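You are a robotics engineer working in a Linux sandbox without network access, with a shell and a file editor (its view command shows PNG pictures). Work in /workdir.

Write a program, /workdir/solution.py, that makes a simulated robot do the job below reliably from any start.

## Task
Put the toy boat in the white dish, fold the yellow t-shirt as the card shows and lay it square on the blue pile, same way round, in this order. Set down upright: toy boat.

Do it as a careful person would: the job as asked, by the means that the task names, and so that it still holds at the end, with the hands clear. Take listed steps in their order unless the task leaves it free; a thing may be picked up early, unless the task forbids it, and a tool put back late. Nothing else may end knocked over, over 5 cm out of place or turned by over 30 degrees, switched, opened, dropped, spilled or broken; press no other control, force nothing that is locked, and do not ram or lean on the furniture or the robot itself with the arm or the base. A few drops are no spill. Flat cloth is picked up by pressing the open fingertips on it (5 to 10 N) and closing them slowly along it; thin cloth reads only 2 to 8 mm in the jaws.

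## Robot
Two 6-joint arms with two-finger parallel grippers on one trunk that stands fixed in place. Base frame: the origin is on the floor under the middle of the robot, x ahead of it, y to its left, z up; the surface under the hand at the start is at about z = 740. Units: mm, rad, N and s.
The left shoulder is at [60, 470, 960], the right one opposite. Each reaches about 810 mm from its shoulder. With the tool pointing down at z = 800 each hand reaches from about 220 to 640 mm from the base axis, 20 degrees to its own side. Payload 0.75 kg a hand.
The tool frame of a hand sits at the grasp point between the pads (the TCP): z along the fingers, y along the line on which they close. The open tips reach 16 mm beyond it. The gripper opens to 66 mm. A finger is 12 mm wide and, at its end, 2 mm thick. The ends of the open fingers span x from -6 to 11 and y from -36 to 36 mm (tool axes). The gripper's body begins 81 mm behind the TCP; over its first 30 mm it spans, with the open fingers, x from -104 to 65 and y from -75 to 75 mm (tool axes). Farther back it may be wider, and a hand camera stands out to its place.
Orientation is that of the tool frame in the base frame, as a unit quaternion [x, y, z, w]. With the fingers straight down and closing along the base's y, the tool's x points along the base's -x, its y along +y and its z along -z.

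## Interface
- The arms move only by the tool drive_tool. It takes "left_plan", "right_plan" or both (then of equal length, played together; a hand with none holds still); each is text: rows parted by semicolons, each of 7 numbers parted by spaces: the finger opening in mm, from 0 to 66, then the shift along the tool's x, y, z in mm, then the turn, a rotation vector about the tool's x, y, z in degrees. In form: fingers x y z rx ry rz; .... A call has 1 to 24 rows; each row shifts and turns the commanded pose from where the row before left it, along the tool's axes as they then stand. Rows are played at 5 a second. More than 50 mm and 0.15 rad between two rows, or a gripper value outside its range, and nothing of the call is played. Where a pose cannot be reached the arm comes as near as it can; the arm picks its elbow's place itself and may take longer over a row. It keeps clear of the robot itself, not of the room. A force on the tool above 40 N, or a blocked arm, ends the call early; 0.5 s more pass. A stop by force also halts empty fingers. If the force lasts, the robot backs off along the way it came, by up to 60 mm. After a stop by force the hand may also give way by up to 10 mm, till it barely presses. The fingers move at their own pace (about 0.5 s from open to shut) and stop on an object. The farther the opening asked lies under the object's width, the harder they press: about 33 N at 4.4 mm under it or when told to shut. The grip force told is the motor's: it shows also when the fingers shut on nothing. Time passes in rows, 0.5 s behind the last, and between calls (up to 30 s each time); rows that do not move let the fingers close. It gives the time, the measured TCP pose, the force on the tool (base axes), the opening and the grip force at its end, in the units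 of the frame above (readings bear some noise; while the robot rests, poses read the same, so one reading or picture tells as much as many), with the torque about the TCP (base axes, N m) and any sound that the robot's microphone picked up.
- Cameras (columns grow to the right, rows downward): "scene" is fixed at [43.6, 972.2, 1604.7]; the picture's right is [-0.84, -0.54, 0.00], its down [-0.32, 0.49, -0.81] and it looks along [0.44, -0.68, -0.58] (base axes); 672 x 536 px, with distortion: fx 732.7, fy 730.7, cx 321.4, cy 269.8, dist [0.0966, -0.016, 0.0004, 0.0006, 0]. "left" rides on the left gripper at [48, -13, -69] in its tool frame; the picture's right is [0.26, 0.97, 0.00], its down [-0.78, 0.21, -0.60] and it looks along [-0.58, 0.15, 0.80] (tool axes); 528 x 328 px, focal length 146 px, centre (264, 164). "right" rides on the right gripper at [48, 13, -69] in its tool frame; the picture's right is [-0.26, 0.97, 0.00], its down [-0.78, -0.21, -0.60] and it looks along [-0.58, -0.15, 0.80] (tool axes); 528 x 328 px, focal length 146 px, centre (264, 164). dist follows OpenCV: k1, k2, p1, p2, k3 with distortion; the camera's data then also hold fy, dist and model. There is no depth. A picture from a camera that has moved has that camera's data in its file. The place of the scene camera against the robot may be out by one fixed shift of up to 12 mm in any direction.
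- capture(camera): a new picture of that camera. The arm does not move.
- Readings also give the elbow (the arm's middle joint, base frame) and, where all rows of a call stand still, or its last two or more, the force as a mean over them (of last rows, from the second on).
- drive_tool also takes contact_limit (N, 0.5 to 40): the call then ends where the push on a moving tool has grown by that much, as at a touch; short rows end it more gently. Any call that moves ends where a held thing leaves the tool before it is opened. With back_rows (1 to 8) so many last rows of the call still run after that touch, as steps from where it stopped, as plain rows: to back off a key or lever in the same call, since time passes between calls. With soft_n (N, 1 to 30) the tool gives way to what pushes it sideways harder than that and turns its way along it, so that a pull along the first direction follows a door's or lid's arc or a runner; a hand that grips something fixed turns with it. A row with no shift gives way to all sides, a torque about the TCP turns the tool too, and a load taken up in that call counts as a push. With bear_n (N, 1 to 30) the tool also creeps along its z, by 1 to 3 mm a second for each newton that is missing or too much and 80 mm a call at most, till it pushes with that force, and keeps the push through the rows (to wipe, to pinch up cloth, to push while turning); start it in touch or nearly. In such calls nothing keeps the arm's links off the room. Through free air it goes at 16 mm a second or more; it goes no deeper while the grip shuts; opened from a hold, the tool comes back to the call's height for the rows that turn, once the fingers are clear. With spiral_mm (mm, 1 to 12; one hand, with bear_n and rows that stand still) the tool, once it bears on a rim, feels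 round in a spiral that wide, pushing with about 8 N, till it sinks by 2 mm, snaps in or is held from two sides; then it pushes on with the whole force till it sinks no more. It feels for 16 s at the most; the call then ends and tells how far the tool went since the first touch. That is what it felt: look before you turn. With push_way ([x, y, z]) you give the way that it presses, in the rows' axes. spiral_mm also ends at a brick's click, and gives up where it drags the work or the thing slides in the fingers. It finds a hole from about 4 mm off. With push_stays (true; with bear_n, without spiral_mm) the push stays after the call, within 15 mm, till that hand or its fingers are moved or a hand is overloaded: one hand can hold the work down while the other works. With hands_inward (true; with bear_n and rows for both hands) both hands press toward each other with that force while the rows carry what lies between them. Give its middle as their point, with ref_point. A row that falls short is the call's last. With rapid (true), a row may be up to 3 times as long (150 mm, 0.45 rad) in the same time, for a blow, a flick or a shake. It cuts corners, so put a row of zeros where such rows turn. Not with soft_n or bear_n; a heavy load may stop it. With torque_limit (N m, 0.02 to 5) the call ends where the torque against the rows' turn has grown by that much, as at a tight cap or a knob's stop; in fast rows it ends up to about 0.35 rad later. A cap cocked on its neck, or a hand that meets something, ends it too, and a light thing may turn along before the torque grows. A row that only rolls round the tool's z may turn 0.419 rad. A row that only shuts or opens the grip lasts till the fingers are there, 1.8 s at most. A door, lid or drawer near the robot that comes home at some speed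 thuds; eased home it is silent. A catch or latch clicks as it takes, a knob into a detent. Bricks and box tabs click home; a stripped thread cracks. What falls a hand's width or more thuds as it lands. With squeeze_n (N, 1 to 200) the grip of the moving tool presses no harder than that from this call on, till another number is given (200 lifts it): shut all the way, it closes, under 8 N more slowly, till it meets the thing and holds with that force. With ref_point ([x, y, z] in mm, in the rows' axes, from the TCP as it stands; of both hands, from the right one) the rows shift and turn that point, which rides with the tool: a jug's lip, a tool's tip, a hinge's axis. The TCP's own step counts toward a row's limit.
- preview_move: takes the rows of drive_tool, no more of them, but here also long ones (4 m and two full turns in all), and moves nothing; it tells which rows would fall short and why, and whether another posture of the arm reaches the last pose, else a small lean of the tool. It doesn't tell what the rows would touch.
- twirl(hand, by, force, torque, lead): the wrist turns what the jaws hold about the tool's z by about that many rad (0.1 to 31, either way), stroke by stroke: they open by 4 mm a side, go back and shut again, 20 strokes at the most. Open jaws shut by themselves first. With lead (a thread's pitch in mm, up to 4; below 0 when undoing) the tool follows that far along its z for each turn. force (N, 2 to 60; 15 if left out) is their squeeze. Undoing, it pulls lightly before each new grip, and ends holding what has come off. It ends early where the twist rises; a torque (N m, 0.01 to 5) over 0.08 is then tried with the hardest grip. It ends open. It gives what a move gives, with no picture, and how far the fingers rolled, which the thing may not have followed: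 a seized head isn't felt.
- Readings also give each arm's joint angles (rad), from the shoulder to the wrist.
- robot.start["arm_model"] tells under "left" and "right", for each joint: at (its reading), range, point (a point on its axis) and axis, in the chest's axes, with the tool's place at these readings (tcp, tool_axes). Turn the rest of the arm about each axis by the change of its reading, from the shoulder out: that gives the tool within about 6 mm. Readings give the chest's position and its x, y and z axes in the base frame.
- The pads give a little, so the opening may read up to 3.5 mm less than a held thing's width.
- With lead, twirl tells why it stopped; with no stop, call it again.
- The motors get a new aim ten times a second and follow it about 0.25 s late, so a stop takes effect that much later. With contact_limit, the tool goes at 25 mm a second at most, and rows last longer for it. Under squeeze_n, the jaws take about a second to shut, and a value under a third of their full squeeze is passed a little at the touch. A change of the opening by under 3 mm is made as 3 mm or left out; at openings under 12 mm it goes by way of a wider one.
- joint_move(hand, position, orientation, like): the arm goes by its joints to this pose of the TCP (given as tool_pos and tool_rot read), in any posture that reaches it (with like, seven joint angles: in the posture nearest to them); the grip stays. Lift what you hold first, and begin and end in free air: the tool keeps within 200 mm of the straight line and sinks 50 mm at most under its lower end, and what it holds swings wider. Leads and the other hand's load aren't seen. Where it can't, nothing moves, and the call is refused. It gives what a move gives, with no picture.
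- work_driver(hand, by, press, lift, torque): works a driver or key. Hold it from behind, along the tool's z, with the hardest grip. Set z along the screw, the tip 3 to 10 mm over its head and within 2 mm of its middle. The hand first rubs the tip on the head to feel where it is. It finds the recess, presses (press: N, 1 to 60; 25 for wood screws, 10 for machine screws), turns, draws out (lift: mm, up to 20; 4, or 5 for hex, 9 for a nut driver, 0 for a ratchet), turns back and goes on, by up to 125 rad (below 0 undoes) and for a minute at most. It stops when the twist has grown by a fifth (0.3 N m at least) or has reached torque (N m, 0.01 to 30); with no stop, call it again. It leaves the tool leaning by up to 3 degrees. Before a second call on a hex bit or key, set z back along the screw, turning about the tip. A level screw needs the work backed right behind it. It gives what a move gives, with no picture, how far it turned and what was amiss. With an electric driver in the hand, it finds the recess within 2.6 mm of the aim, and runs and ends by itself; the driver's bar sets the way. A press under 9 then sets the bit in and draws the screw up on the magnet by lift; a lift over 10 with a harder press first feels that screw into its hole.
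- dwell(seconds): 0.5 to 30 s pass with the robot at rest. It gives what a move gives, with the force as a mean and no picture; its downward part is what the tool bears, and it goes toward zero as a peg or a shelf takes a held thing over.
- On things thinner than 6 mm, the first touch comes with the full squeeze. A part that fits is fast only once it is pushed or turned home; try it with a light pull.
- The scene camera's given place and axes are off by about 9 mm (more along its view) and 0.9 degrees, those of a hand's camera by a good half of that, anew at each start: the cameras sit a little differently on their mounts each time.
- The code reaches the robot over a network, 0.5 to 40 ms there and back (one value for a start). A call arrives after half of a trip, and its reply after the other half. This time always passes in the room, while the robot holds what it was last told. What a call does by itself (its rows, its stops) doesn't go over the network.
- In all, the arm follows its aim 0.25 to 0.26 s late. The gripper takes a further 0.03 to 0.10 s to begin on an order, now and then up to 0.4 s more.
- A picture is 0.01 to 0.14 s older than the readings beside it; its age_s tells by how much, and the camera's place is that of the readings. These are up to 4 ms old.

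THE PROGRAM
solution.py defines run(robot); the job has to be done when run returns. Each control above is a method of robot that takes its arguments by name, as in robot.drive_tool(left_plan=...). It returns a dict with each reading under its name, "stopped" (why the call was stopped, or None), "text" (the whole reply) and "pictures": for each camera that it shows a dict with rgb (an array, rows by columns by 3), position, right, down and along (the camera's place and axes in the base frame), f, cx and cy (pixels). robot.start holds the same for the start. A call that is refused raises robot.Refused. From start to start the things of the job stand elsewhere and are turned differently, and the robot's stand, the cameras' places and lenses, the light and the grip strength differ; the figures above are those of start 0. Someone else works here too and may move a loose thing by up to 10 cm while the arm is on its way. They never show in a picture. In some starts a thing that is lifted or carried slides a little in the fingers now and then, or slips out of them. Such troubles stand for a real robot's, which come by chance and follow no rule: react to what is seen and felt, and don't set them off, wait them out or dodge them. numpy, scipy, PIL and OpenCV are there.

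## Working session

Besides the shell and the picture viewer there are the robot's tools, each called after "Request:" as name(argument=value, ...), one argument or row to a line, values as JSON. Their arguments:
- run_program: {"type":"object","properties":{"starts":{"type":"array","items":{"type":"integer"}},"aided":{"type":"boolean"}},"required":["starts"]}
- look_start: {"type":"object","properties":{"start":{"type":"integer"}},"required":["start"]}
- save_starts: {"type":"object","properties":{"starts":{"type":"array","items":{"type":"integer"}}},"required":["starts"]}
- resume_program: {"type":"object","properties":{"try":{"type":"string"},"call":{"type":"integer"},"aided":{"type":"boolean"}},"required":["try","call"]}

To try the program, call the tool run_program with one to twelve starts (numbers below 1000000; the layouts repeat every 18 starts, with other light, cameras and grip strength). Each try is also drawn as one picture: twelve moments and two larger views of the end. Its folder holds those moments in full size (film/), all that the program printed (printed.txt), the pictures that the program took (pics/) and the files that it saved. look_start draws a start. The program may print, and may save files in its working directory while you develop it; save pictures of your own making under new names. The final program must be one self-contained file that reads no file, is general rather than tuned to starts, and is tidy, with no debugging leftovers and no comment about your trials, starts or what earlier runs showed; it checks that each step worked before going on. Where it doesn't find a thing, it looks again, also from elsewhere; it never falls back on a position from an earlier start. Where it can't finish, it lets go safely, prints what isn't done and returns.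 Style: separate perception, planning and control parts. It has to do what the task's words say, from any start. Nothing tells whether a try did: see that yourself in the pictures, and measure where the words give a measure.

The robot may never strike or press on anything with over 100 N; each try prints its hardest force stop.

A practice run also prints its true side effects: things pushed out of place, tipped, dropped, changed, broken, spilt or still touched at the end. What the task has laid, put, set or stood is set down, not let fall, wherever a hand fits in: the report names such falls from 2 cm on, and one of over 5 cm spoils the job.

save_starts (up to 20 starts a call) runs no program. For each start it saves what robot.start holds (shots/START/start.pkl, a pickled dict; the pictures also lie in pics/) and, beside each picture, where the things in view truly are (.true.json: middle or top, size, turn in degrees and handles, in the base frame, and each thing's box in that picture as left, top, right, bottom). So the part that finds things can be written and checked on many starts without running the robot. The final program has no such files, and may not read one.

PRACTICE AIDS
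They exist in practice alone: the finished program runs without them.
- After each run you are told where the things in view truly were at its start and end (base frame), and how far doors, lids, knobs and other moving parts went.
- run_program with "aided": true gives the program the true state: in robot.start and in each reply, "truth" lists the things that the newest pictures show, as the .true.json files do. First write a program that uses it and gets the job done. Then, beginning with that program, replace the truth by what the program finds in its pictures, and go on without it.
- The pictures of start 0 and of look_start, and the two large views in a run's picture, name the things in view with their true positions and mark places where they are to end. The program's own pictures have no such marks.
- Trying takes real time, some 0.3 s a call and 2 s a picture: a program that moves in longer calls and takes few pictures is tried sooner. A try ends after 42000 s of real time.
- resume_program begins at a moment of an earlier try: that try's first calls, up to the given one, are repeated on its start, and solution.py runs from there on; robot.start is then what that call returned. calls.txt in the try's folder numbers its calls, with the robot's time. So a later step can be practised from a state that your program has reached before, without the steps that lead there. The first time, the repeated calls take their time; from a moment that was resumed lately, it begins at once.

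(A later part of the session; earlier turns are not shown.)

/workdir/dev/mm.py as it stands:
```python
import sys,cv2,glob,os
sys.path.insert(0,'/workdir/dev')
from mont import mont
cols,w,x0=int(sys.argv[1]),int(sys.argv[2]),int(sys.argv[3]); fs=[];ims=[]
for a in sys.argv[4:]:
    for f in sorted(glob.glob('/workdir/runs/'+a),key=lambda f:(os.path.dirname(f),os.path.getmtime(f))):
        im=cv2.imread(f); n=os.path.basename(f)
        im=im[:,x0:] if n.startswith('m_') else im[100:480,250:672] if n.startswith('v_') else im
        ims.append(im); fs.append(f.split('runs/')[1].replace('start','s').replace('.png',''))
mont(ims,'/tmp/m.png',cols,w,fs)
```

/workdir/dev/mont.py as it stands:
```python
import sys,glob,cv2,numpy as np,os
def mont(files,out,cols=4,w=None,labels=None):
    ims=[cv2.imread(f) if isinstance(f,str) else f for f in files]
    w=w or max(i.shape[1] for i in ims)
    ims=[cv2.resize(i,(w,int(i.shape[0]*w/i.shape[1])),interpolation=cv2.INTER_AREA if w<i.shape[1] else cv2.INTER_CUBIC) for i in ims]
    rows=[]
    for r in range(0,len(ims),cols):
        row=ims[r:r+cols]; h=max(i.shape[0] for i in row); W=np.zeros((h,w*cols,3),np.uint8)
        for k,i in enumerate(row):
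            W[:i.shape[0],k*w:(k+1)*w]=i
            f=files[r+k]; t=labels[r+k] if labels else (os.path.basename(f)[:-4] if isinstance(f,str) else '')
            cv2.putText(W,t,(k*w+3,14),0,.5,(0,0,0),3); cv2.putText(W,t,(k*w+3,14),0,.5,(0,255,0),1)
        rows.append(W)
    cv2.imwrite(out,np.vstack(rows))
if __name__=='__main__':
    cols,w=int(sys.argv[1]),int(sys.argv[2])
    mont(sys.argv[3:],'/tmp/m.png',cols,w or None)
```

View /tmp/m.png

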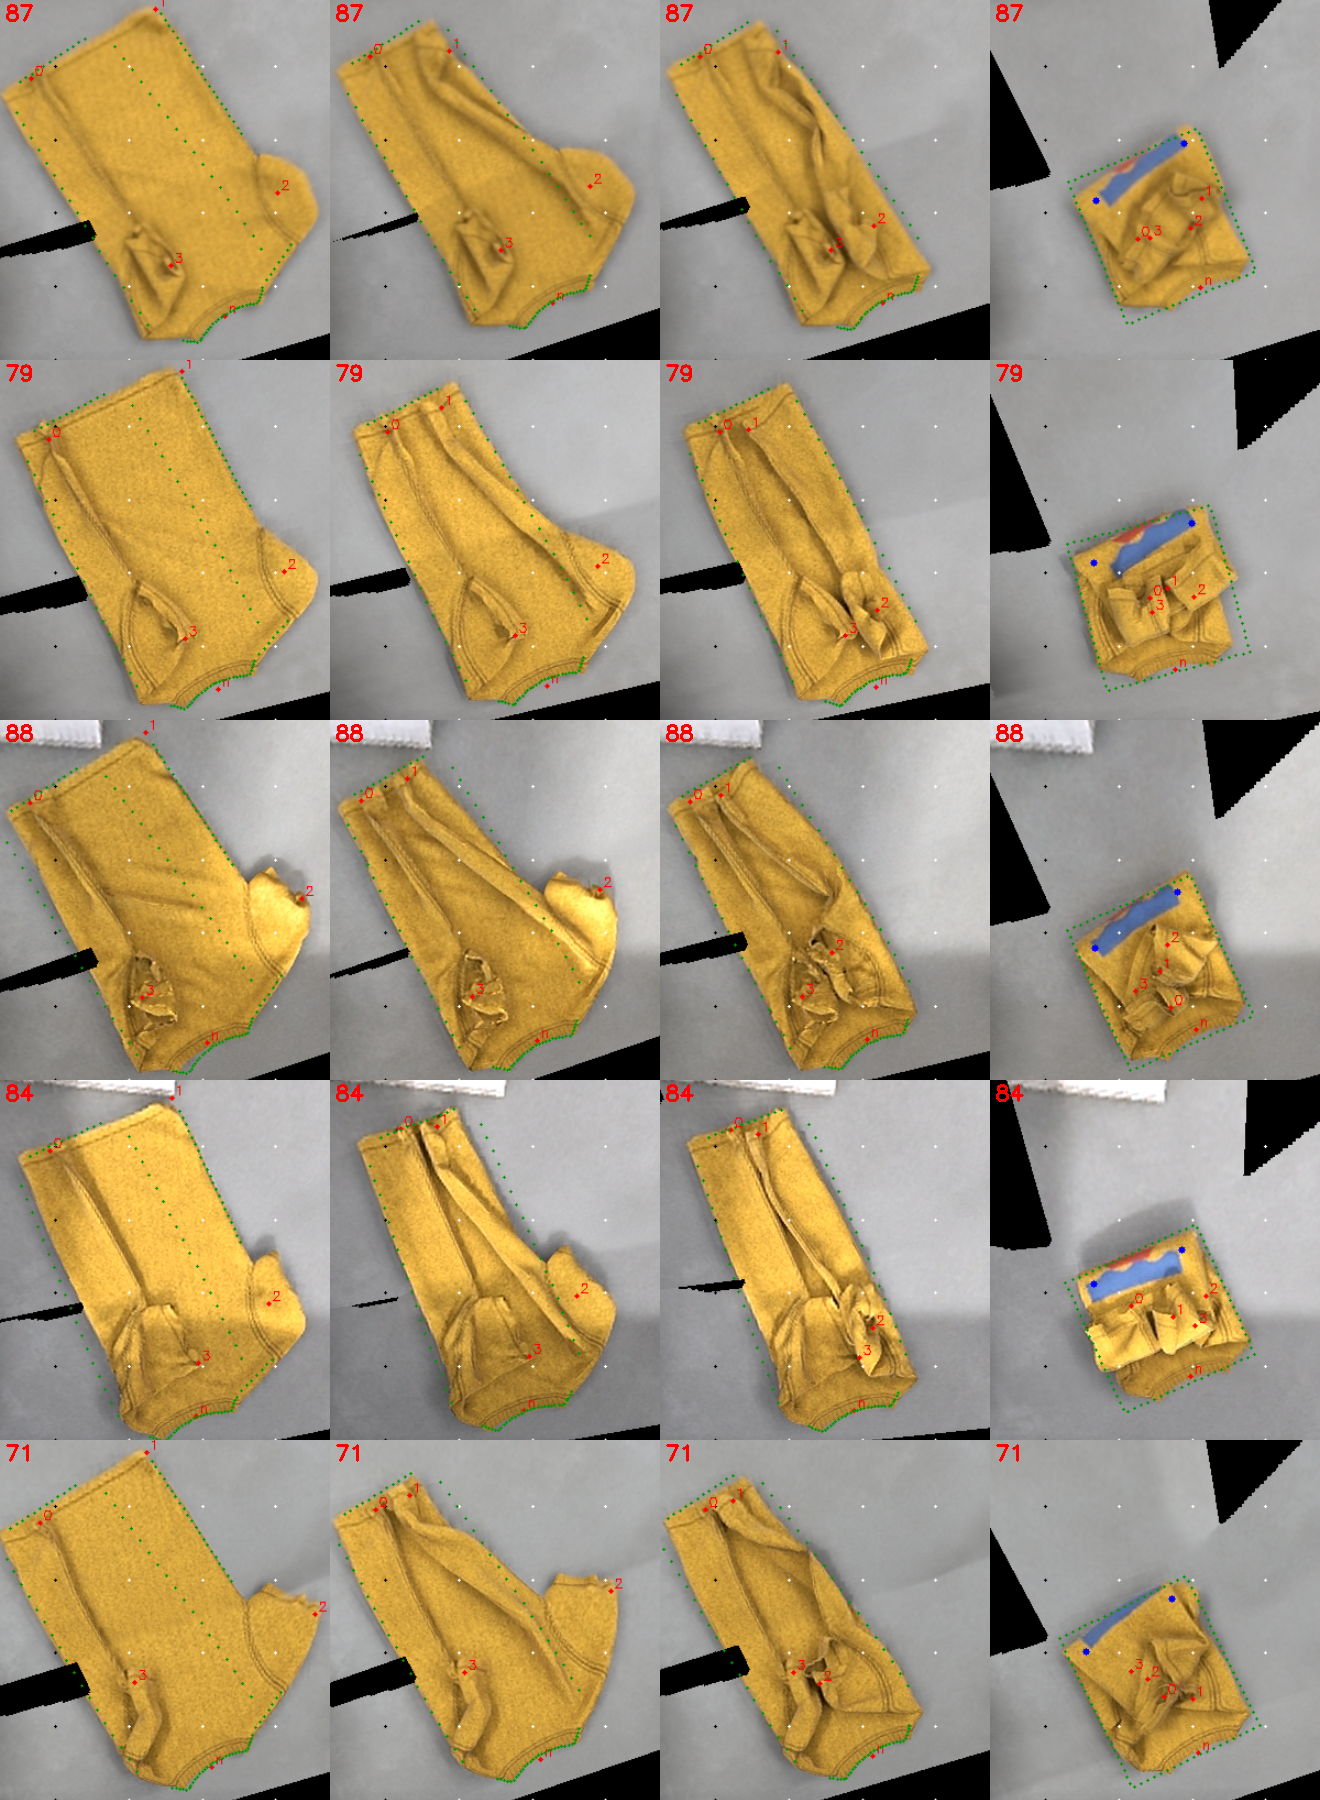

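```bash
cd /workdir; for s in 87 79 88 84 71 80 81 78 74 83 73; do d=runs/033_start$s; echo == $s; awk '/^hem \[/{print prev; p=1} p{print} /package \[/{p=0} {prev=$0}' $d/out.txt | cut -c1-300; done
```

```text
== 87
[168 t=194.9 r=1062] 09fold [[613.0, 21.0, 753.0], [620.0, -85.0, 769.0], [383.0, -215.0, 759.0], [349.0, -157.0, 757.0]] [278.0, -228.0, 743.0] 786.0
hem [416.2  56.2] [408.7 -66.9]
  shut 1.6 ('left', 0.0, 0.7, array([580.5,  47.1, 740. ]), array([ 2.5, -8.2,  8.6]), -38, 41) ('right', 3.5, 11.5, array([632.1, -81.9, 740. ]), array([ 2.1,  8.2, 12.8]), 58, 41) 
  shut 2.7 ('left', 3.0, 24.8, array([578.6,  38.4, 740. ]), array([ 4.5, -9.1,  7.8]), -55, 38) FIRM
[185 t=220.6 r=1346] hemdown [[365.0, -128.0, 776.0], [424.0, -210.0, 800.0], [380.0, -198.0, 764.0], [365.0, -142.0, 755.0]] [298.0, -211.0, 743.0] [ 315.  -127.5  775.2] [ 424.4 -212.6  786.7] [3.0, 3.2]
package Box(centre=array([ 381.6, -158.8]), yaw=np.float64(0.3944185217030087), size=array([209.8, 190.3])) -9.6 [array([213.5,  54.4]), array([214.6, -87.5])]
[194 t=234.7 r=1420] 11package [[365.0, -126.0, 777.0], [420.0, -212.0, 804.0], [380.0, -198.0, 764.0], [366.0, -142.0, 756.0]] [298.0, -211.0, 743.0] 804.0
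== 79
[181 t=214.5 r=1092] 09fold [[593.0, -5.0, 758.0], [596.0, -45.0, 757.0], [349.0, -220.0, 764.0], [315.0, -177.0, 768.0]] [245.0, -219.0, 742.0] 783.0
hem [416.3  58. ] [413.2 -68. ]
  shut 6.4 ('left', 0.0, 8.6, array([580.5,  27.8, 740. ]), array([ 1.8, -6.8,  8.1]), -44, 41) ('right', 5.1, 7.7, array([ 625.4, -104.3,  740. ]), array([3.4, 5.1, 7.8]), 52, 28) 
  shut 2.5 ('left', 0.0, 23.1, array([575.2,  18.4, 740. ]), array([  2.4, -10.8,   8.2]), -46, 41) FIRM
  shut 4.9 ('left', 1.9, 32.9, array([571.2,  10.7, 740. ]), array([ 6.7, -8.5,  8.4]), -58, 45) FIRM
[207 t=259.0 r=1612] hemdown [[357.0, -143.0, 774.0], [378.0, -165.0, 788.0], [367.0, -202.0, 755.0], [342.0, -146.0, 757.0]] [268.0, -177.0, 742.0] [ 300.6 -124.4  776.5] [ 400.1 -221.1  787.2] [1.9, 4.5]
package Box(centre=array([ 365.8, -153.7]), yaw=np.float64(0.26542537508512165), size=array([207. , 202.2])) -11.0 [array([222.6,  57. ]), array([212. , -86.1])]
[216 t=269.0 r=1658] 11package [[366.0, -142.0, 772.0], [379.0, -166.0, 787.0], [367.0, -202.0, 754.0], [346.0, -145.0, 757.0]] [268.0, -177.0, 742.0] 798.0
== 88
[180 t=214.1 r=1175] 09fold [[579.0, 35.0, 759.0], [588.0, -7.0, 765.0], [374.0, -159.0, 762.0], [314.0, -118.0, 769.0]] [255.0, -207.0, 742.0] 782.0
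hem [411.1  56.8] [411.2 -53.2]
  shut 1.5 ('left', 1.3, 33.2, array([558.3,  43.2, 740. ]), array([ 2.6, -7.7,  8.1]), -26, 41) ('right', 2.9, 32.6, array([596.6, -79.1, 740. ]), array([ 3.4,  5.9, 10.9]), 70, 48) 
  shut 3.9 ('left', 2.9, 33.2, array([560.2,  35.6, 740. ]), array([11. , -3.6,  5.9]), -73, 28) FIRM
[197 t=245.4 r=1526] hemdown [[307.0, -159.0, 807.0], [351.0, -149.0, 799.0], [382.0, -167.0, 761.0], [318.0, -124.0, 750.0]] [268.0, -205.0, 742.0] [ 280.2 -123.2  774.8] [ 387.2 -200.6  782.8] [2.9, 2.9]
package Box(centre=array([ 345.3, -156.3]), yaw=np.float64(0.42518940021540214), size=array([210.2, 183.3])) -5.1 [array([195.5,  56.1]), array([206.7, -79.1])]
[206 t=254.2 r=1558] 11package [[298.0, -171.0, 803.0], [348.0, -155.0, 801.0], [384.0, -166.0, 760.0], [321.0, -123.0, 751.0]] [268.0, -205.0, 742.0] 808.0
== 84
[176 t=210.3 r=1108] 09fold [[623.0, -20.0, 765.0], [617.0, -58.0, 771.0], [353.0, -214.0, 756.0], [312.0, -196.0, 755.0]] [240.0, -189.0, 742.0] 786.0
hem [419.4  61.9] [416.2 -56.4]
  shut 1.6 ('left', 2.5, 16.5, array([577.8,  11.8, 740. ]), array([ 0.6, -5.8,  7.9]), -20, 38) ('right', 0.0, 4.3, array([ 622.7, -113.4,  740. ]), array([4. , 5.9, 7.8]), 76, 45) 
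  shut 7.3 ('right', 4.0, 9.1, array([ 611.6, -111.3,  740. ]), array([5.3, 9.6, 8.9]), 75, 48) FIRM
[193 t=240.4 r=1455] hemdown [[385.0, -111.0, 779.0], [371.0, -175.0, 793.0], [395.0, -220.0, 757.0], [356.0, -203.0, 744.0]] [287.0, -197.0, 742.0] [320.8 -82.5 777.5] [ 355.9 -209.1  784.2] [2.5, 3.3]
package Box(centre=array([ 365.3, -156. ]), yaw=np.float64(0.4249035954082551), size=array([194.6, 194.8])) 3.7 [array([218.6,  53.5]), array([219.1, -74.4])]
[202 t=249.4 r=1494] 11package [[383.0, -116.0, 779.0], [368.0, -174.0, 783.0], [396.0, -219.0, 758.0], [356.0, -203.0, 745.0]] [287.0, -197.0, 742.0] 798.0
== 71
[178 t=208.2 r=1154] 09fold [[596.0, 14.0, 751.0], [607.0, -24.0, 761.0], [358.0, -142.0, 762.0], [374.0, -106.0, 777.0]] [260.0, -214.0, 742.0] 790.0
hem [412.3  42.6] [406.8 -62.3]
  shut 1.5 ('left', 4.1, 9.8, array([569.3,  54.7, 740. ]), array([ 0.1, -8.9,  4.6]), -67, 41) ('right', 3.2, 26.6, array([612. , -59.4, 740. ]), array([3.1, 4.2, 8.1]), 59, 38) 
[186 t=221.5 r=1277] hemdown [[344.0, -149.0, 794.0], [340.0, -196.0, 767.0], [362.0, -140.0, 753.0], [369.0, -118.0, 770.0]] [264.0, -208.0, 742.0] [ 302.1 -126.2  781. ] [ 411.4 -193.2  784.5] [4.1, 3.0]
package Box(centre=array([ 360.6, -155. ]), yaw=np.float64(0.4583689490950087), size=array([226.8, 192.6])) -7.4 [array([213.5,  53.9]), array([209., -84.])]
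[195 t=230.9 r=1315] 11package [[341.0, -162.0, 793.0], [337.0, -201.0, 762.0], [364.0, -139.0, 752.0], [375.0, -117.0, 769.0]] [264.0, -208.0, 742.0] 797.0
== 80
[183 t=222.7 r=1123] 09fold [[602.0, 23.0, 750.0], [611.0, -24.0, 761.0], [373.0, -167.0, 767.0], [321.0, -132.0, 761.0]] [261.0, -222.0, 742.0] 776.0
hem [420.1  61.3] [413.2 -64.7]
  shut 1.6 ('left', 2.2, 18.3, array([575.6,  52. , 740. ]), array([ 4.6, -8.5, 10.2]), -39, 41) ('right', 3.5, 13.1, array([627.6, -79.4, 740. ]), array([ 3.9,  6. , 11.1]), 57, 38) 
[191 t=236.0 r=1233] hemdown [[328.0, -132.0, 785.0], [371.0, -169.0, 793.0], [374.0, -169.0, 764.0], [338.0, -134.0, 759.0]] [276.0, -216.0, 742.0] [ 288.5 -121.   777.2] [ 409.4 -213.5  787.2] [2.2, 3.5]
package Box(centre=array([ 370.3, -164. ]), yaw=np.float64(0.46621861416380256), size=array([220.2, 192.6])) -4.6 [array([222.7,  55.5]), array([214. , -80.9])]
[200 t=250.3 r=1316] 11package [[330.0, -133.0, 784.0], [356.0, -176.0, 788.0], [376.0, -169.0, 764.0], [340.0, -132.0, 759.0]] [276.0, -216.0, 742.0] 796.0
== 81
[165 t=189.5 r=1130] 09fold [[618.0, -16.0, 753.0], [627.0, -38.0, 769.0], [386.0, -201.0, 762.0], [342.0, -198.0, 758.0]] [271.0, -216.0, 742.0] 785.0
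hem [416.7  51.4] [413.5 -69.5]
  shut 1.5 ('left', 4.9, 3.8, array([592.8,  24. , 740. ]), array([ 4. , -7.7,  9.5]), -43, 41) ('right', 2.8, 10.0, array([647., -99., 740.]), array([ 3.1,  5.3, 11.1]), 53, 38) 
[173 t=203.2 r=1240] hemdown [[324.0, -188.0, 759.0], [359.0, -211.0, 782.0], [386.0, -205.0, 753.0], [348.0, -200.0, 750.0]] [279.0, -211.0, 742.0] [ 300.6 -125.9  779.9] [ 400.2 -230.1  787.1] [2.1, 2.7]
package Box(centre=array([ 366.4, -162.9]), yaw=np.float64(0.38365536469000106), size=array([226.3, 193. ])) -5.3 [array([218.7,  54. ]), array([215.6, -75.8])]
[182 t=212.0 r=1267] 11package [[328.0, -186.0, 755.0], [357.0, -209.0, 784.0], [387.0, -204.0, 755.0], [348.0, -199.0, 752.0]] [279.0, -211.0, 742.0] 803.0
== 78
[187 t=220.3 r=1230] 09fold [[584.0, 6.0, 755.0], [599.0, -30.0, 765.0], [374.0, -188.0, 760.0], [322.0, -211.0, 757.0]] [248.0, -210.0, 742.0] 782.0
hem [411.2  51.3] [415.7 -53.8]
  shut 1.5 ('left', 2.0, 21.7, array([573.7,   7.8, 740. ]), array([ 1.8, -7.9,  9. ]), -29, 48) ('right', 2.2, 19.7, array([639.8, -91.3, 740. ]), array([3.2, 5.3, 6.7]), 52, 38) 
[195 t=233.3 r=1340] hemdown [[313.0, -148.0, 777.0], [365.0, -160.0, 795.0], [385.0, -191.0, 753.0], [332.0, -209.0, 755.0]] [260.0, -208.0, 742.0] [ 330.8 -113.   778.2] [ 391.6 -220.4  786.3] [2.0, 2.0]
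package Box(centre=array([ 365.3, -168.1]), yaw=np.float64(0.5023223551071274), size=array([223.6, 188.3])) 2.1 [array([216.5,  64.6]), array([218.5, -63.5])]
[204 t=242.1 r=1369] 11package [[311.0, -148.0, 774.0], [363.0, -161.0, 796.0], [385.0, -189.0, 753.0], [332.0, -209.0, 755.0]] [260.0, -208.0, 742.0] 801.0
== 74
[179 t=209.5 r=1185] 09fold [[613.0, 3.0, 754.0], [603.0, -30.0, 754.0], [367.0, -226.0, 758.0], [315.0, -168.0, 758.0]] [255.0, -225.0, 743.0] 780.0
hem [424.7  61.4] [415.4 -64.6]
  shut 1.5 ('left', 2.2, 33.2, array([570. ,  29.6, 740. ]), array([ 3.8, -7.3,  8.4]), -41, 38) ('right', 3.2, 14.1, array([635.3, -92.8, 740. ]), array([ 3.3,  5.9, 11.5]), 55, 38) 
[187 t=222.8 r=1299] hemdown [[335.0, -132.0, 790.0], [364.0, -202.0, 807.0], [373.0, -227.0, 752.0], [323.0, -169.0, 752.0]] [266.0, -223.0, 743.0] [ 291.1 -126.5  780. ] [ 386.3 -233.4  786.4] [2.2, 2.6]
package Box(centre=array([ 359.3, -177.5]), yaw=np.float64(0.5535315095836145), size=array([222.7, 174.5])) 2.6 [array([211.1,  56.8]), array([217.1, -64.4])]
[196 t=231.5 r=1331] 11package [[341.0, -133.0, 784.0], [340.0, -207.0, 799.0], [373.0, -226.0, 754.0], [323.0, -168.0, 752.0]] [266.0, -223.0, 743.0] 806.0
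== 83
[190 t=227.1 r=1195] 09fold [[584.0, 31.0, 756.0], [586.0, -11.0, 758.0], [364.0, -221.0, 774.0], [300.0, -164.0, 759.0]] [256.0, -223.0, 742.0] 780.0
hem [415.4  62.3] [411.9 -63.7]
  shut 1.5 ('left', 2.3, 16.0, array([537. ,  43.9, 740. ]), array([ 1.7, -9.3,  6.5]), -23, 41) ('right', 4.9, 7.4, array([616.9, -68.5, 740. ]), array([3.7, 5.7, 7. ]), 58, 34) 
[198 t=240.3 r=1320] hemdown [[354.0, -120.0, 774.0], [355.0, -168.0, 792.0], [357.0, -227.0, 761.0], [308.0, -161.0, 757.0]] [263.0, -218.0, 742.0] [ 300.8 -107.7  778.8] [ 384.  -219.5  785.2] [2.3, 4.6]
package Box(centre=array([ 341.2, -171.1]), yaw=np.float64(0.5023937941662832), size=array([208.8, 189.3])) -4.0 [array([205.4,  55.1]), array([198. , -76.5])]
[207 t=249.3 r=1349] 11package [[355.0, -120.0, 774.0], [347.0, -169.0, 792.0], [356.0, -224.0, 760.0], [308.0, -160.0, 757.0]] [263.0, -218.0, 742.0] 801.0
== 73
[179 t=216.9 r=1203] 09fold [[610.0, 17.0, 757.0], [623.0, -37.0, 766.0], [388.0, -187.0, 752.0], [365.0, -231.0, 752.0]] [273.0, -231.0, 742.0] 784.0
hem [414.7  58. ] [406.3 -68. ]
  shut 1.6 ('left', 4.0, 11.2, array([570.4,  39.3, 740. ]), array([ 2. , -7.9,  8.2]), -36, 41) ('right', 4.5, 9.0, array([628.7, -89.7, 740. ]), array([1.8, 5.2, 8.6]), 60, 38) 
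[187 t=229.9 r=1316] hemdown [[334.0, -160.0, 804.0], [411.0, -178.0, 810.0], [397.0, -187.0, 751.0], [373.0, -231.0, 751.0]] [283.0, -224.0, 742.0] [ 309.  -141.1  776.7] [ 433.6 -224.6  786.6] [3.8, 4.2]
package Box(centre=array([ 377.4, -178.1]), yaw=np.float64(0.4701331526565064), size=array([226.3, 195.8])) -7.7 [array([223.9,  52.7]), array([211.1, -81.5])]
[196 t=238.5 r=1348] 11package [[329.0, -155.0, 791.0], [401.0, -180.0, 802.0], [397.0, -186.0, 751.0], [373.0, -231.0, 751.0]] [283.0, -224.0, 742.0] 802.0
```

```bash
cd /workdir; python3 dev/mm.py 4 400 0 '033_start*/v_*hemdown.png'
```

```text
(no output)
```

View /tmp/m.png

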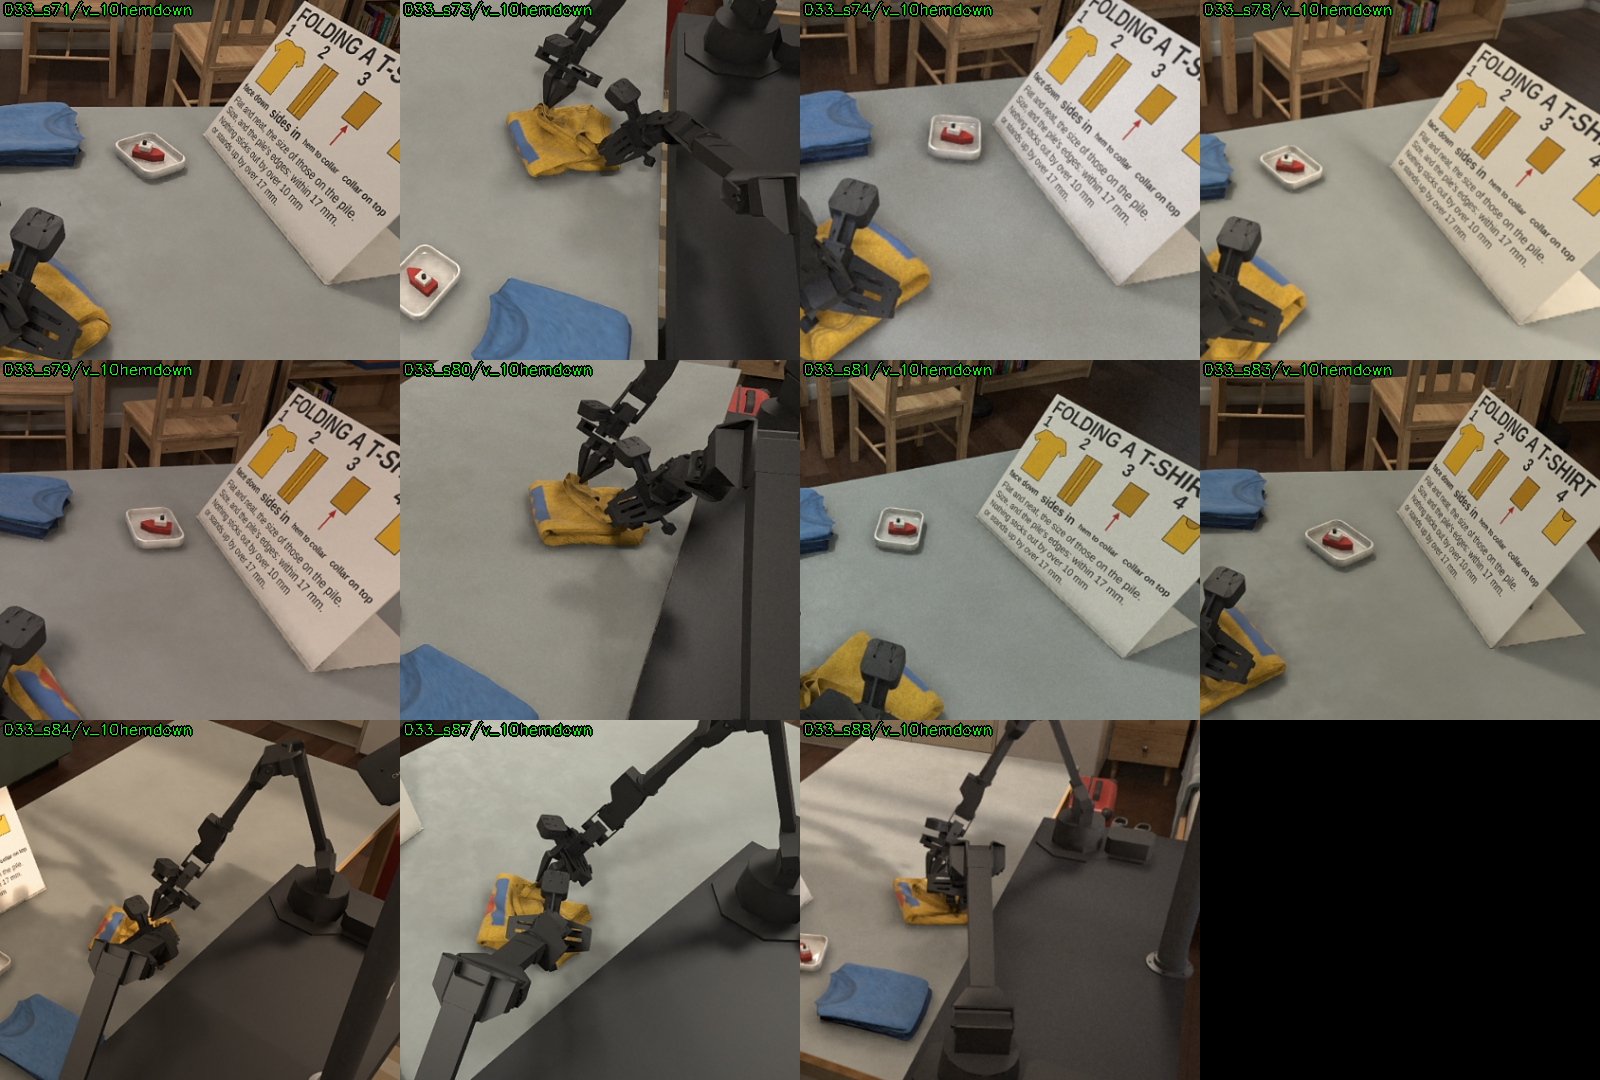

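```bash
cd /workdir; cat dev/harness.py | head -70; sed -n 177,194p runs/033_start84/calls.log | cut -c1-330; echo; sed -n 182,208p runs/033_start79/calls.log | cut -c1-330
```

```text
import re,os,sys,time,pickle,json
os.environ['OMP_NUM_THREADS']=os.environ['OPENBLAS_NUM_THREADS']='1'
import numpy as np, cv2
cv2.setNumThreads(1)
np.set_printoptions(precision=1,suppress=True,linewidth=220)
class Spy:
    def __init__(s,robot):
        s._r=robot; s.start=robot.start; s.Refused=robot.Refused; s.n=0; s.t0=time.time(); s.t=robot.start.get('time_s',0)
        s.truth={}; s._truth(robot.start); s.f=open('calls.log','w',buffering=1); s.limit=1e9; s.tx=open('texts.log','w',buffering=1)
        sys.stdout=open('out.txt','w',buffering=1)
        s.no=int(os.getcwd().split('start')[-1].split('_')[0])
    def _truth(s,r):
        seen=set()
        for t in r.get('truth',[]):
            k=t['name']+('_top' if 'top' in t else '')
            if k=='folded blue t-shirt' and t['centre'][2]<760: continue
            s.truth[k]=t
    def __getattr__(s,name):
        f=getattr(s._r,name)
        def g(**kw):
            if time.time()-s.t0>s.limit: raise SystemExit
            r=f(**kw); s.n+=1; s._truth(r); s.t=r.get('time_s',s.t); s.last=r
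            s.f.write(json.dumps(dict(n=s.n,name=name,real=round(time.time()-s.t0,1),kw=kw,r={k:v for k,v in r.items() if k not in('pictures','text','truth')},shirt=s.truth.get('yellow t-shirt') if name=='capture' else None))+'\n')
            if name!='capture': s.tx.write(f'{s.n} {name} '+' '.join(k for k in kw if 'plan' not in k)+' | '+' / '.join(l for l in r.get('text','').split('\n') if not re.match(r'(left|right|chest|time_s|truth)[_ :]',l))[:600]+'\n')
            if r.get('stopped'): s.say('STOPPED',r['stopped'])
            return r
        return g
    def say(s,*a): print(f'[{s.n} t={s.t} r={time.time()-s.t0:.0f}]',*a)
{"n": 177, "name": "drive_tool", "real": 1110.6, "kw": {"left_plan": "24.0 -50.02 -40.81 30.12 0.140 -5.754 0.796;36.0 -44.88 -37.34 25.38 0.122 -5.343 0.716;36.0 -42.70 -36.75 29.52 0.117 -5.320 0.708;36.0 -40.14 -36.19 33.45 0.104 -5.303 0.697;36.0 -37.25 -35.60 37.12 0.083 -5.292 0.688;36.0 -34.07 -35.03 40.47 0.048 -5.290 0.
{"n": 178, "name": "drive_tool", "real": 1115.8, "kw": {"left_plan": "36.0 9.08 -0.54 11.32 0.027 0.012 0.011;36.0 9.08 -0.54 11.32 0.026 0.011 0.009", "right_plan": "36.0 10.48 0.15 10.16 0.019 0.041 0.008;36.0 10.47 0.15 10.18 0.016 0.038 0.006"}, "r": {"stopped": null, "time_s": 214.3, "left_tool_pos": [569.3, 18.0, 763.4], "
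{"n": 179, "name": "drive_tool", "real": 1124.3, "kw": {"left_plan": "36.0 -6.77 -3.37 -4.56 0.603 -0.790 -0.086", "right_plan": "36.0 -6.98 -6.08 -4.12 1.056 -0.613 -0.695"}, "r": {"stopped": null, "time_s": 215.3, "left_tool_pos": [569.3, 17.2, 763.7], "left_tool_rot": [0.188, 0.926, -0.047, 0.323], "left_wrist_force": [-5.6, 
{"n": 180, "name": "drive_tool", "real": 1132.7, "kw": {"left_plan": "36.0 5.68 -0.28 7.01 0.014 0.009 0.003;36.0 5.67 -0.28 7.01 0.013 0.008 0.003", "right_plan": "36.0 6.55 0.23 6.30 0.008 0.026 0.003;36.0 6.54 0.24 6.29 0.007 0.025 0.003"}, "r": {"stopped": null, "time_s": 216.2, "left_tool_pos": [573.4, 12.6, 762.7], "left_t
{"n": 181, "name": "drive_tool", "real": 1145.5, "kw": {"left_plan": "36.0 -0.00 0.00 0.00 0.000 -0.000 -0.000;36.0 -0.00 0.00 0.00 0.000 -0.000 -0.000;36.0 -0.00 0.00 0.00 0.000 -0.000 -0.000;36.0 -0.00 0.00 0.00 0.000 -0.000 -0.000", "right_plan": "36.0 0.00 0.00 0.00 0.000 0.000 -0.000;36.0 0.00 0.00 0.00 0.000 0.000 -0.000;3
{"n": 182, "name": "drive_tool", "real": 1164.1, "kw": {"left_plan": "27.0 -0.63 0.03 -0.78 -0.001 -0.001 -0.000;18.0 -0.70 0.04 -0.85 -0.002 -0.001 -0.001;9.0 -0.69 0.03 -0.86 -0.001 -0.001 -0.000;0.0 -0.69 0.03 -0.86 -0.002 -0.001 -0.001;0.0 -0.70 0.04 -0.85 -0.002 -0.001 0.000", "right_plan": "27.0 -0.73 -0.02 -0.70 -0.000 -0
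{"n": 183, "name": "drive_tool", "real": 1194.6, "kw": {"right_plan": "28.0 -0.33 0.22 -0.12 -0.030 -0.087 -0.001;28.0 -0.00 -0.00 0.00 -0.000 0.000 -0.000;28.0 -4.36 -0.16 -4.19 -0.006 -0.015 -0.002;28.0 -23.30 -0.78 -22.37 -0.035 -0.093 -0.013;28.0 -23.37 -0.70 -22.36 -0.047 -0.106 -0.016"}, "r": {"stopped": null, "time_s": 22
{"n": 184, "name": "drive_tool", "real": 1206.0, "kw": {"right_plan": "28.0 -23.86 -0.62 -22.76 -0.060 -0.117 -0.021;28.0 -23.91 -0.52 -22.73 -0.073 -0.121 -0.027"}, "r": {"stopped": null, "time_s": 222.4, "left_tool_pos": [570.7, 8.1, 762.8], "left_tool_rot": [0.191, 0.922, -0.059, 0.333], "left_wrist_force": [-4.1, 3.8, 8.0], 
{"n": 185, "name": "joint_move", "real": 1216.1, "kw": {"hand": "right", "position": [628.7256788151408, -115.8652312508957, 894.9027651428264], "orientation": [-0.5648930320403516, 0.7270352779960566, 0.2328162579594949, 0.3132286017131782]}, "r": {"stopped": null, "time_s": 223.1, "left_tool_pos": [570.7, 8.1, 762.8], "left_to
{"n": 186, "name": "drive_tool", "real": 1232.4, "kw": {"right_plan": "28.0 11.29 2.05 8.91 0.206 -0.432 0.175;47.0 53.16 9.77 41.18 0.896 -1.972 0.788;47.0 11.75 2.13 8.41 0.177 -0.415 0.164;47.0 -0.00 -0.00 -0.00 -0.000 -0.000 0.000", "rapid": true}, "r": {"stopped": null, "time_s": 224.5, "left_tool_pos": [570.7, 8.1, 762.8],
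{"n": 187, "name": "drive_tool", "real": 1244.6, "kw": {"right_plan": "47.0 11.06 0.15 9.57 0.014 0.050 0.006;47.0 11.04 0.15 9.59 0.011 0.046 0.005"}, "r": {"stopped": null, "time_s": 225.4, "left_tool_pos": [570.7, 8.2, 762.8], "left_tool_rot": [0.191, 0.922, -0.059, 0.333], "left_wrist_force": [-3.6, 3.3, 7.1], "left_wrist_to
{"n": 188, "name": "drive_tool", "real": 1254.3, "kw": {"right_plan": "47.0 -7.57 -5.19 -1.73 0.801 -0.808 -0.649"}, "r": {"stopped": null, "time_s": 226.1, "left_tool_pos": [570.7, 8.2, 762.8], "left_tool_rot": [0.191, 0.922, -0.059, 0.333], "left_wrist_force": [-3.3, 2.8, 6.8], "left_wrist_torque": [-0.09, -0.08, 0.04], "left_
{"n": 189, "name": "drive_tool", "real": 1266.8, "kw": {"right_plan": "47.0 6.95 0.21 5.90 0.008 0.032 0.003;47.0 6.94 0.22 5.91 0.007 0.030 0.004"}, "r": {"stopped": null, "time_s": 227.0, "left_tool_pos": [570.7, 8.2, 762.8], "left_tool_rot": [0.191, 0.922, -0.059, 0.333], "left_wrist_force": [-2.7, 1.8, 6.8], "left_wrist_torq
{"n": 190, "name": "drive_tool", "real": 1284.5, "kw": {"right_plan": "47.0 -0.00 0.00 -0.00 0.000 0.000 -0.000;47.0 -0.00 0.00 -0.00 0.000 0.000 -0.000;47.0 -0.00 0.00 -0.00 0.000 0.000 -0.000;47.0 -0.00 0.00 -0.00 0.000 0.000 -0.000", "bear_n": 10.0}, "r": {"stopped": null, "time_s": 228.4, "left_tool_pos": [570.7, 8.2, 762.8]
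{"n": 191, "name": "drive_tool", "real": 1384.6, "kw": {"right_plan": "41.1 -0.77 -0.02 -0.66 -0.000 -0.003 -0.001;35.2 -0.31 -0.01 -0.26 -0.001 -0.001 0.000;29.4 -0.31 -0.01 -0.26 0.000 -0.002 -0.000;23.5 -0.31 -0.01 -0.27 -0.000 -0.001 -0.000;17.6 -0.31 -0.01 -0.26 -0.001 -0.001 -0.000;11.8 -0.30 -0.01 -0.26 0.000 -0.002 -0.00
{"n": 192, "name": "drive_tool", "real": 1453.9, "kw": {"left_plan": "0.0 -3.58 -2.25 -8.68 -0.010 -0.009 -0.014;0.0 -3.53 -2.29 -8.62 0.004 0.001 -0.005;0.0 -3.54 -2.29 -8.62 0.003 0.001 -0.005;0.0 -2.30 -9.73 -19.82 0.038 0.019 -0.014;0.0 -2.30 -9.71 -19.83 0.032 0.016 -0.017;0.0 -2.31 -9.69 -19.82 0.026 0.013 -0.018;0.0 4.58 
{"n": 193, "name": "capture", "real": 1454.9, "kw": {"camera": "scene"}, "r": {"stopped": null, "taken": ""}, "shirt": {"name": "yellow t-shirt", "centre": [382.0, -152.0, 757.0], "corners": [[486.0, -202.0, 755.0], [427.0, -45.0, 763.0], [266.0, -111.0, 748.0], [340.0, -283.0, 746.0]], "top_z": 802.0, "own_corners": [[385.0, -1
{"n": 194, "name": "drive_tool", "real": 1484.8, "kw": {"left_plan": "24.0 0.00 -0.00 0.00 0.000 0.000 -0.000;24.0 0.00 -0.00 0.00 0.000 0.000 -0.000;24.0 0.77 -5.43 -8.38 0.004 0.002 -0.012;24.0 -20.13 0.71 -25.10 -0.038 -0.070 -0.018;24.0 -20.15 0.74 -25.08 -0.044 -0.070 -0.021", "right_plan": "24.0 0.00 0.00 0.00 0.000 -0.000

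{"n": 182, "name": "drive_tool", "real": 1094.6, "kw": {"left_plan": "24.0 -47.36 -38.73 31.25 1.609 -5.958 4.108;36.0 -44.28 -32.30 27.27 1.494 -5.582 3.871;36.0 -43.49 -28.47 32.36 1.486 -5.597 3.886;36.0 -41.94 -24.63 37.25 1.486 -5.609 3.900;36.0 -39.65 -20.80 41.85 1.490 -5.616 3.911;36.0 -36.65 -17.06 46.11 1.499 -5.621 3.
{"n": 183, "name": "drive_tool", "real": 1099.4, "kw": {"left_plan": "36.0 9.69 0.32 10.79 -0.030 0.002 -0.008;36.0 9.69 0.31 10.78 -0.030 0.003 -0.007", "right_plan": "36.0 6.21 -0.63 13.06 -0.002 -0.007 0.019;36.0 6.21 -0.63 13.07 -0.001 -0.007 0.017"}, "r": {"stopped": null, "time_s": 218.5, "left_tool_pos": [569.4, 37.5, 761
{"n": 184, "name": "drive_tool", "real": 1109.2, "kw": {"left_plan": "36.0 -9.32 -2.50 -2.10 0.124 -1.038 0.494", "right_plan": "36.0 -7.46 -4.93 -5.51 0.566 -1.366 -0.487"}, "r": {"stopped": null, "time_s": 219.3, "left_tool_pos": [570.3, 35.4, 761.8], "left_tool_rot": [0.349, 0.869, -0.138, 0.324], "left_wrist_force": [-11.1, 
{"n": 185, "name": "drive_tool", "real": 1120.3, "kw": {"left_plan": "36.0 6.11 0.16 6.67 -0.018 0.002 -0.004;36.0 6.11 0.15 6.66 -0.018 0.002 -0.004", "right_plan": "36.0 3.99 -0.33 8.07 0.002 -0.003 0.011;36.0 3.99 -0.32 8.07 0.002 -0.003 0.010"}, "r": {"stopped": null, "time_s": 220.3, "left_tool_pos": [576.5, 29.9, 760.8], "
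{"n": 186, "name": "drive_tool", "real": 1135.4, "kw": {"left_plan": "36.0 -0.00 0.00 -0.00 0.000 -0.000 0.000;36.0 -0.00 0.00 -0.00 0.000 -0.000 0.000;36.0 -0.00 0.00 -0.00 0.000 -0.000 0.000;36.0 -0.00 0.00 -0.00 0.000 -0.000 0.000", "right_plan": "36.0 0.00 0.00 -0.00 0.000 0.000 -0.000;36.0 0.00 0.00 -0.00 0.000 0.000 -0.000
{"n": 187, "name": "drive_tool", "real": 1205.8, "kw": {"left_plan": "27.0 -0.68 -0.02 -0.74 0.002 -0.000 0.001;18.0 -0.75 -0.02 -0.82 0.002 -0.001 0.000;9.0 -0.74 -0.01 -0.81 0.002 0.000 0.001;0.0 -0.75 -0.02 -0.81 0.003 -0.000 0.000;0.0 -0.75 -0.02 -0.82 0.002 -0.000 0.000", "right_plan": "27.0 -0.44 0.04 -0.90 0.000 0.000 -0.
{"n": 188, "name": "drive_tool", "real": 1233.3, "kw": {"left_plan": "28.0 0.05 -0.25 -0.13 0.049 -0.001 0.002;28.0 -0.00 0.00 0.00 0.000 0.000 -0.000;28.0 -4.07 -0.10 -4.44 0.011 -0.001 0.002;28.0 -21.69 -0.57 -23.70 0.063 -0.004 0.017;28.0 -21.66 -0.60 -23.72 0.066 -0.004 0.022"}, "r": {"stopped": null, "time_s": 230.2, "left_
{"n": 189, "name": "drive_tool", "real": 1247.7, "kw": {"left_plan": "28.0 -21.83 -0.65 -23.95 0.071 -0.004 0.030;28.0 -21.79 -0.67 -23.98 0.073 -0.003 0.036"}, "r": {"stopped": null, "time_s": 231.3, "left_tool_pos": [566.3, 31.6, 863.5], "left_tool_rot": [0.354, 0.872, -0.134, 0.311], "left_wrist_force": [0.7, -0.8, -6.0], "le
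{"n": 190, "name": "joint_move", "real": 1257.3, "kw": {"hand": "left", "position": [573.0658650142874, 24.200124723521753, 891.0736073968872], "orientation": [0.34840527711257346, 0.8664623015143694, -0.14162647498000253, 0.328327252172694]}, "r": {"stopped": null, "time_s": 232.1, "left_tool_pos": [568.9, 28.8, 872.3], "left_t
{"n": 191, "name": "drive_tool", "real": 1273.8, "kw": {"left_plan": "28.0 9.70 -0.63 10.05 0.099 0.002 0.134;47.0 45.24 -2.94 46.89 0.463 0.016 0.644;47.0 9.69 -0.65 10.06 0.099 0.004 0.142;47.0 -0.00 -0.00 0.00 0.000 0.000 -0.000", "rapid": true}, "r": {"stopped": null, "time_s": 233.5, "left_tool_pos": [565.7, 26.4, 789.8], "
{"n": 192, "name": "drive_tool", "real": 1285.5, "kw": {"left_plan": "47.0 9.69 0.31 10.78 -0.031 0.003 -0.008;47.0 9.69 0.31 10.79 -0.030 0.004 -0.007"}, "r": {"stopped": null, "time_s": 234.4, "left_tool_pos": [564.4, 27.6, 761.2], "left_tool_rot": [0.355, 0.867, -0.144, 0.318], "left_wrist_force": [-11.4, 8.5, 8.8], "left_wri
{"n": 193, "name": "drive_tool", "real": 1295.5, "kw": {"left_plan": "47.0 -9.15 -2.00 -2.58 -0.290 -1.039 0.523"}, "r": {"stopped": null, "time_s": 235.2, "left_tool_pos": [565.0, 25.1, 762.8], "left_tool_rot": [0.359, 0.865, -0.138, 0.322], "left_wrist_force": [-11.8, 11.2, 4.1], "left_wrist_torque": [-0.08, -0.11, -0.02], "le
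{"n": 194, "name": "drive_tool", "real": 1308.1, "kw": {"left_plan": "47.0 6.10 0.05 6.66 -0.002 0.002 0.001;47.0 6.09 0.05 6.66 -0.002 0.002 0.002"}, "r": {"stopped": null, "time_s": 236.1, "left_tool_pos": [570.5, 20.6, 761.0], "left_tool_rot": [0.352, 0.862, -0.143, 0.336], "left_wrist_force": [-10.3, 7.5, 11.7], "left_wrist_
{"n": 195, "name": "drive_tool", "real": 1326.0, "kw": {"left_plan": "47.0 0.00 -0.00 0.00 -0.000 -0.000 -0.000;47.0 0.00 -0.00 0.00 -0.000 -0.000 -0.000;47.0 0.00 -0.00 0.00 -0.000 -0.000 -0.000;47.0 0.00 -0.00 0.00 -0.000 -0.000 -0.000", "bear_n": 10.0}, "r": {"stopped": null, "time_s": 237.5, "left_tool_pos": [574.1, 17.5, 76
{"n": 196, "name": "drive_tool", "real": 1359.7, "kw": {"left_plan": "41.1 -0.68 -0.01 -0.74 0.000 -0.000 -0.000;35.2 -0.27 0.00 -0.29 0.000 -0.000 -0.000;29.4 -0.27 -0.00 -0.30 0.000 -0.000 -0.000;23.5 -0.27 -0.00 -0.30 0.001 -0.001 -0.000;17.6 -0.27 -0.01 -0.29 -0.000 0.000 -0.001;11.8 -0.27 0.00 -0.30 -0.000 0.000 0.000;5.9 -
{"n": 197, "name": "drive_tool", "real": 1388.0, "kw": {"left_plan": "28.0 -0.00 -0.26 -0.18 0.038 -0.015 -0.012;28.0 -0.00 0.00 -0.00 -0.000 -0.000 0.000;28.0 -4.07 -0.03 -4.44 -0.000 -0.001 -0.001;28.0 -21.65 -0.16 -23.68 -0.002 -0.003 -0.007;28.0 -21.63 -0.15 -23.70 -0.006 -0.002 -0.010"}, "r": {"stopped": null, "time_s": 242
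{"n": 198, "name": "drive_tool", "real": 1400.3, "kw": {"left_plan": "28.0 -22.21 -0.14 -24.37 -0.011 -0.002 -0.013;28.0 -22.17 -0.14 -24.39 -0.014 -0.001 -0.016"}, "r": {"stopped": null, "time_s": 243.2, "left_tool_pos": [561.5, 20.2, 860.8], "left_tool_rot": [0.366, 0.866, -0.134, 0.312], "left_wrist_force": [-0.9, 0.4, -5.3],
{"n": 199, "name": "joint_move", "real": 1410.4, "kw": {"hand": "left", "position": [568.4609728415701, 10.960997556078794, 891.0836509068848], "orientation": [0.35871699063864243, 0.8622265395828548, -0.1455737534446359, 0.3266432264324061]}, "r": {"stopped": null, "time_s": 244.0, "left_tool_pos": [565.1, 16.6, 874.4], "left_t
{"n": 200, "name": "drive_tool", "real": 1428.3, "kw": {"left_plan": "28.0 10.13 0.51 9.67 1.183 -0.510 1.313;58.0 47.94 2.40 44.85 5.477 -2.273 6.164;58.0 10.76 0.26 9.20 1.181 -0.459 1.328;58.0 -0.00 0.00 0.00 0.000 -0.001 -0.000", "rapid": true}, "r": {"stopped": null, "time_s": 245.3, "left_tool_pos": [561.9, 18.7, 789.3], "
{"n": 201, "name": "drive_tool", "real": 1441.1, "kw": {"left_plan": "58.0 10.39 0.27 10.19 -0.038 0.025 -0.007;58.0 10.40 0.26 10.19 -0.035 0.026 -0.005"}, "r": {"stopped": null, "time_s": 246.3, "left_tool_pos": [559.9, 20.4, 760.6], "left_tool_rot": [0.441, 0.815, -0.189, 0.326], "left_wrist_force": [-11.6, 7.0, 9.9], "left_w
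{"n": 202, "name": "drive_tool", "real": 1451.4, "kw": {"left_plan": "58.0 -9.02 2.76 -2.20 -0.508 -1.015 0.429"}, "r": {"stopped": null, "time_s": 247.0, "left_tool_pos": [563.5, 19.1, 762.0], "left_tool_rot": [0.445, 0.812, -0.184, 0.329], "left_wrist_force": [-13.3, 8.5, 5.9], "left_wrist_torque": [-0.05, -0.11, 0.05], "left_
{"n": 203, "name": "drive_tool", "real": 1464.8, "kw": {"left_plan": "58.0 6.55 0.07 6.29 -0.021 0.020 -0.002;58.0 6.55 0.06 6.29 -0.019 0.020 -0.001"}, "r": {"stopped": null, "time_s": 248.0, "left_tool_pos": [569.4, 15.3, 760.6], "left_tool_rot": [0.434, 0.811, -0.19, 0.343], "left_wrist_force": [-9.4, 5.6, 13.6], "left_wrist_
{"n": 204, "name": "drive_tool", "real": 1485.9, "kw": {"left_plan": "58.0 0.00 0.00 -0.00 0.000 0.000 -0.000;58.0 0.00 0.00 -0.00 0.000 0.000 -0.000;58.0 0.00 0.00 -0.00 0.000 0.000 -0.000;58.0 0.00 0.00 -0.00 0.000 0.000 -0.000", "bear_n": 10.0}, "r": {"stopped": null, "time_s": 249.3, "left_tool_pos": [573.1, 12.4, 760.3], "l
{"n": 205, "name": "drive_tool", "real": 1557.2, "kw": {"left_plan": "52.2 -0.73 -0.00 -0.70 0.002 -0.002 -0.000;46.4 -0.29 -0.01 -0.28 0.001 -0.001 -0.000;40.6 -0.29 0.00 -0.28 0.001 -0.001 0.000;34.8 -0.29 -0.00 -0.28 0.001 -0.001 0.000;29.0 -0.29 -0.00 -0.28 0.001 -0.001 0.000;23.2 -0.29 -0.01 -0.28 0.000 -0.001 0.000;17.4 -0
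{"n": 206, "name": "drive_tool", "real": 1610.6, "kw": {"left_plan": "0.0 -9.53 -6.59 -10.10 0.106 -0.091 -0.004;0.0 -9.32 -6.25 -9.90 0.032 -0.021 -0.006;0.0 -10.82 -16.56 -12.91 0.054 -0.029 -0.022;0.0 -10.83 -16.63 -12.92 0.068 -0.034 -0.021;0.0 -10.84 -16.69 -12.91 0.082 -0.036 -0.020;0.0 -4.32 -19.47 -7.06 0.074 -0.025 -0.0
{"n": 207, "name": "capture", "real": 1611.9, "kw": {"camera": "scene"}, "r": {"stopped": null, "taken": ""}, "shirt": {"name": "yellow t-shirt", "centre": [375.0, -157.0, 758.0], "corners": [[480.0, -222.0, 762.0], [409.0, -48.0, 773.0], [265.0, -74.0, 751.0], [295.0, -260.0, 745.0]], "top_z": 809.0, "own_corners": [[357.0, -14
{"n": 208, "name": "drive_tool", "real": 1644.5, "kw": {"left_plan": "24.0 0.00 -0.00 0.00 -0.000 -0.000 0.000;24.0 0.00 -0.00 0.00 -0.000 -0.000 0.000;24.0 -3.56 -8.18 -4.68 0.014 0.008 -0.008;24.0 -23.27 -0.56 -22.54 -0.049 -0.100 0.009;24.0 -23.16 -0.57 -22.51 -0.036 -0.066 0.013", "right_plan": "24.0 -0.00 -0.00 -0.00 -0.000
```

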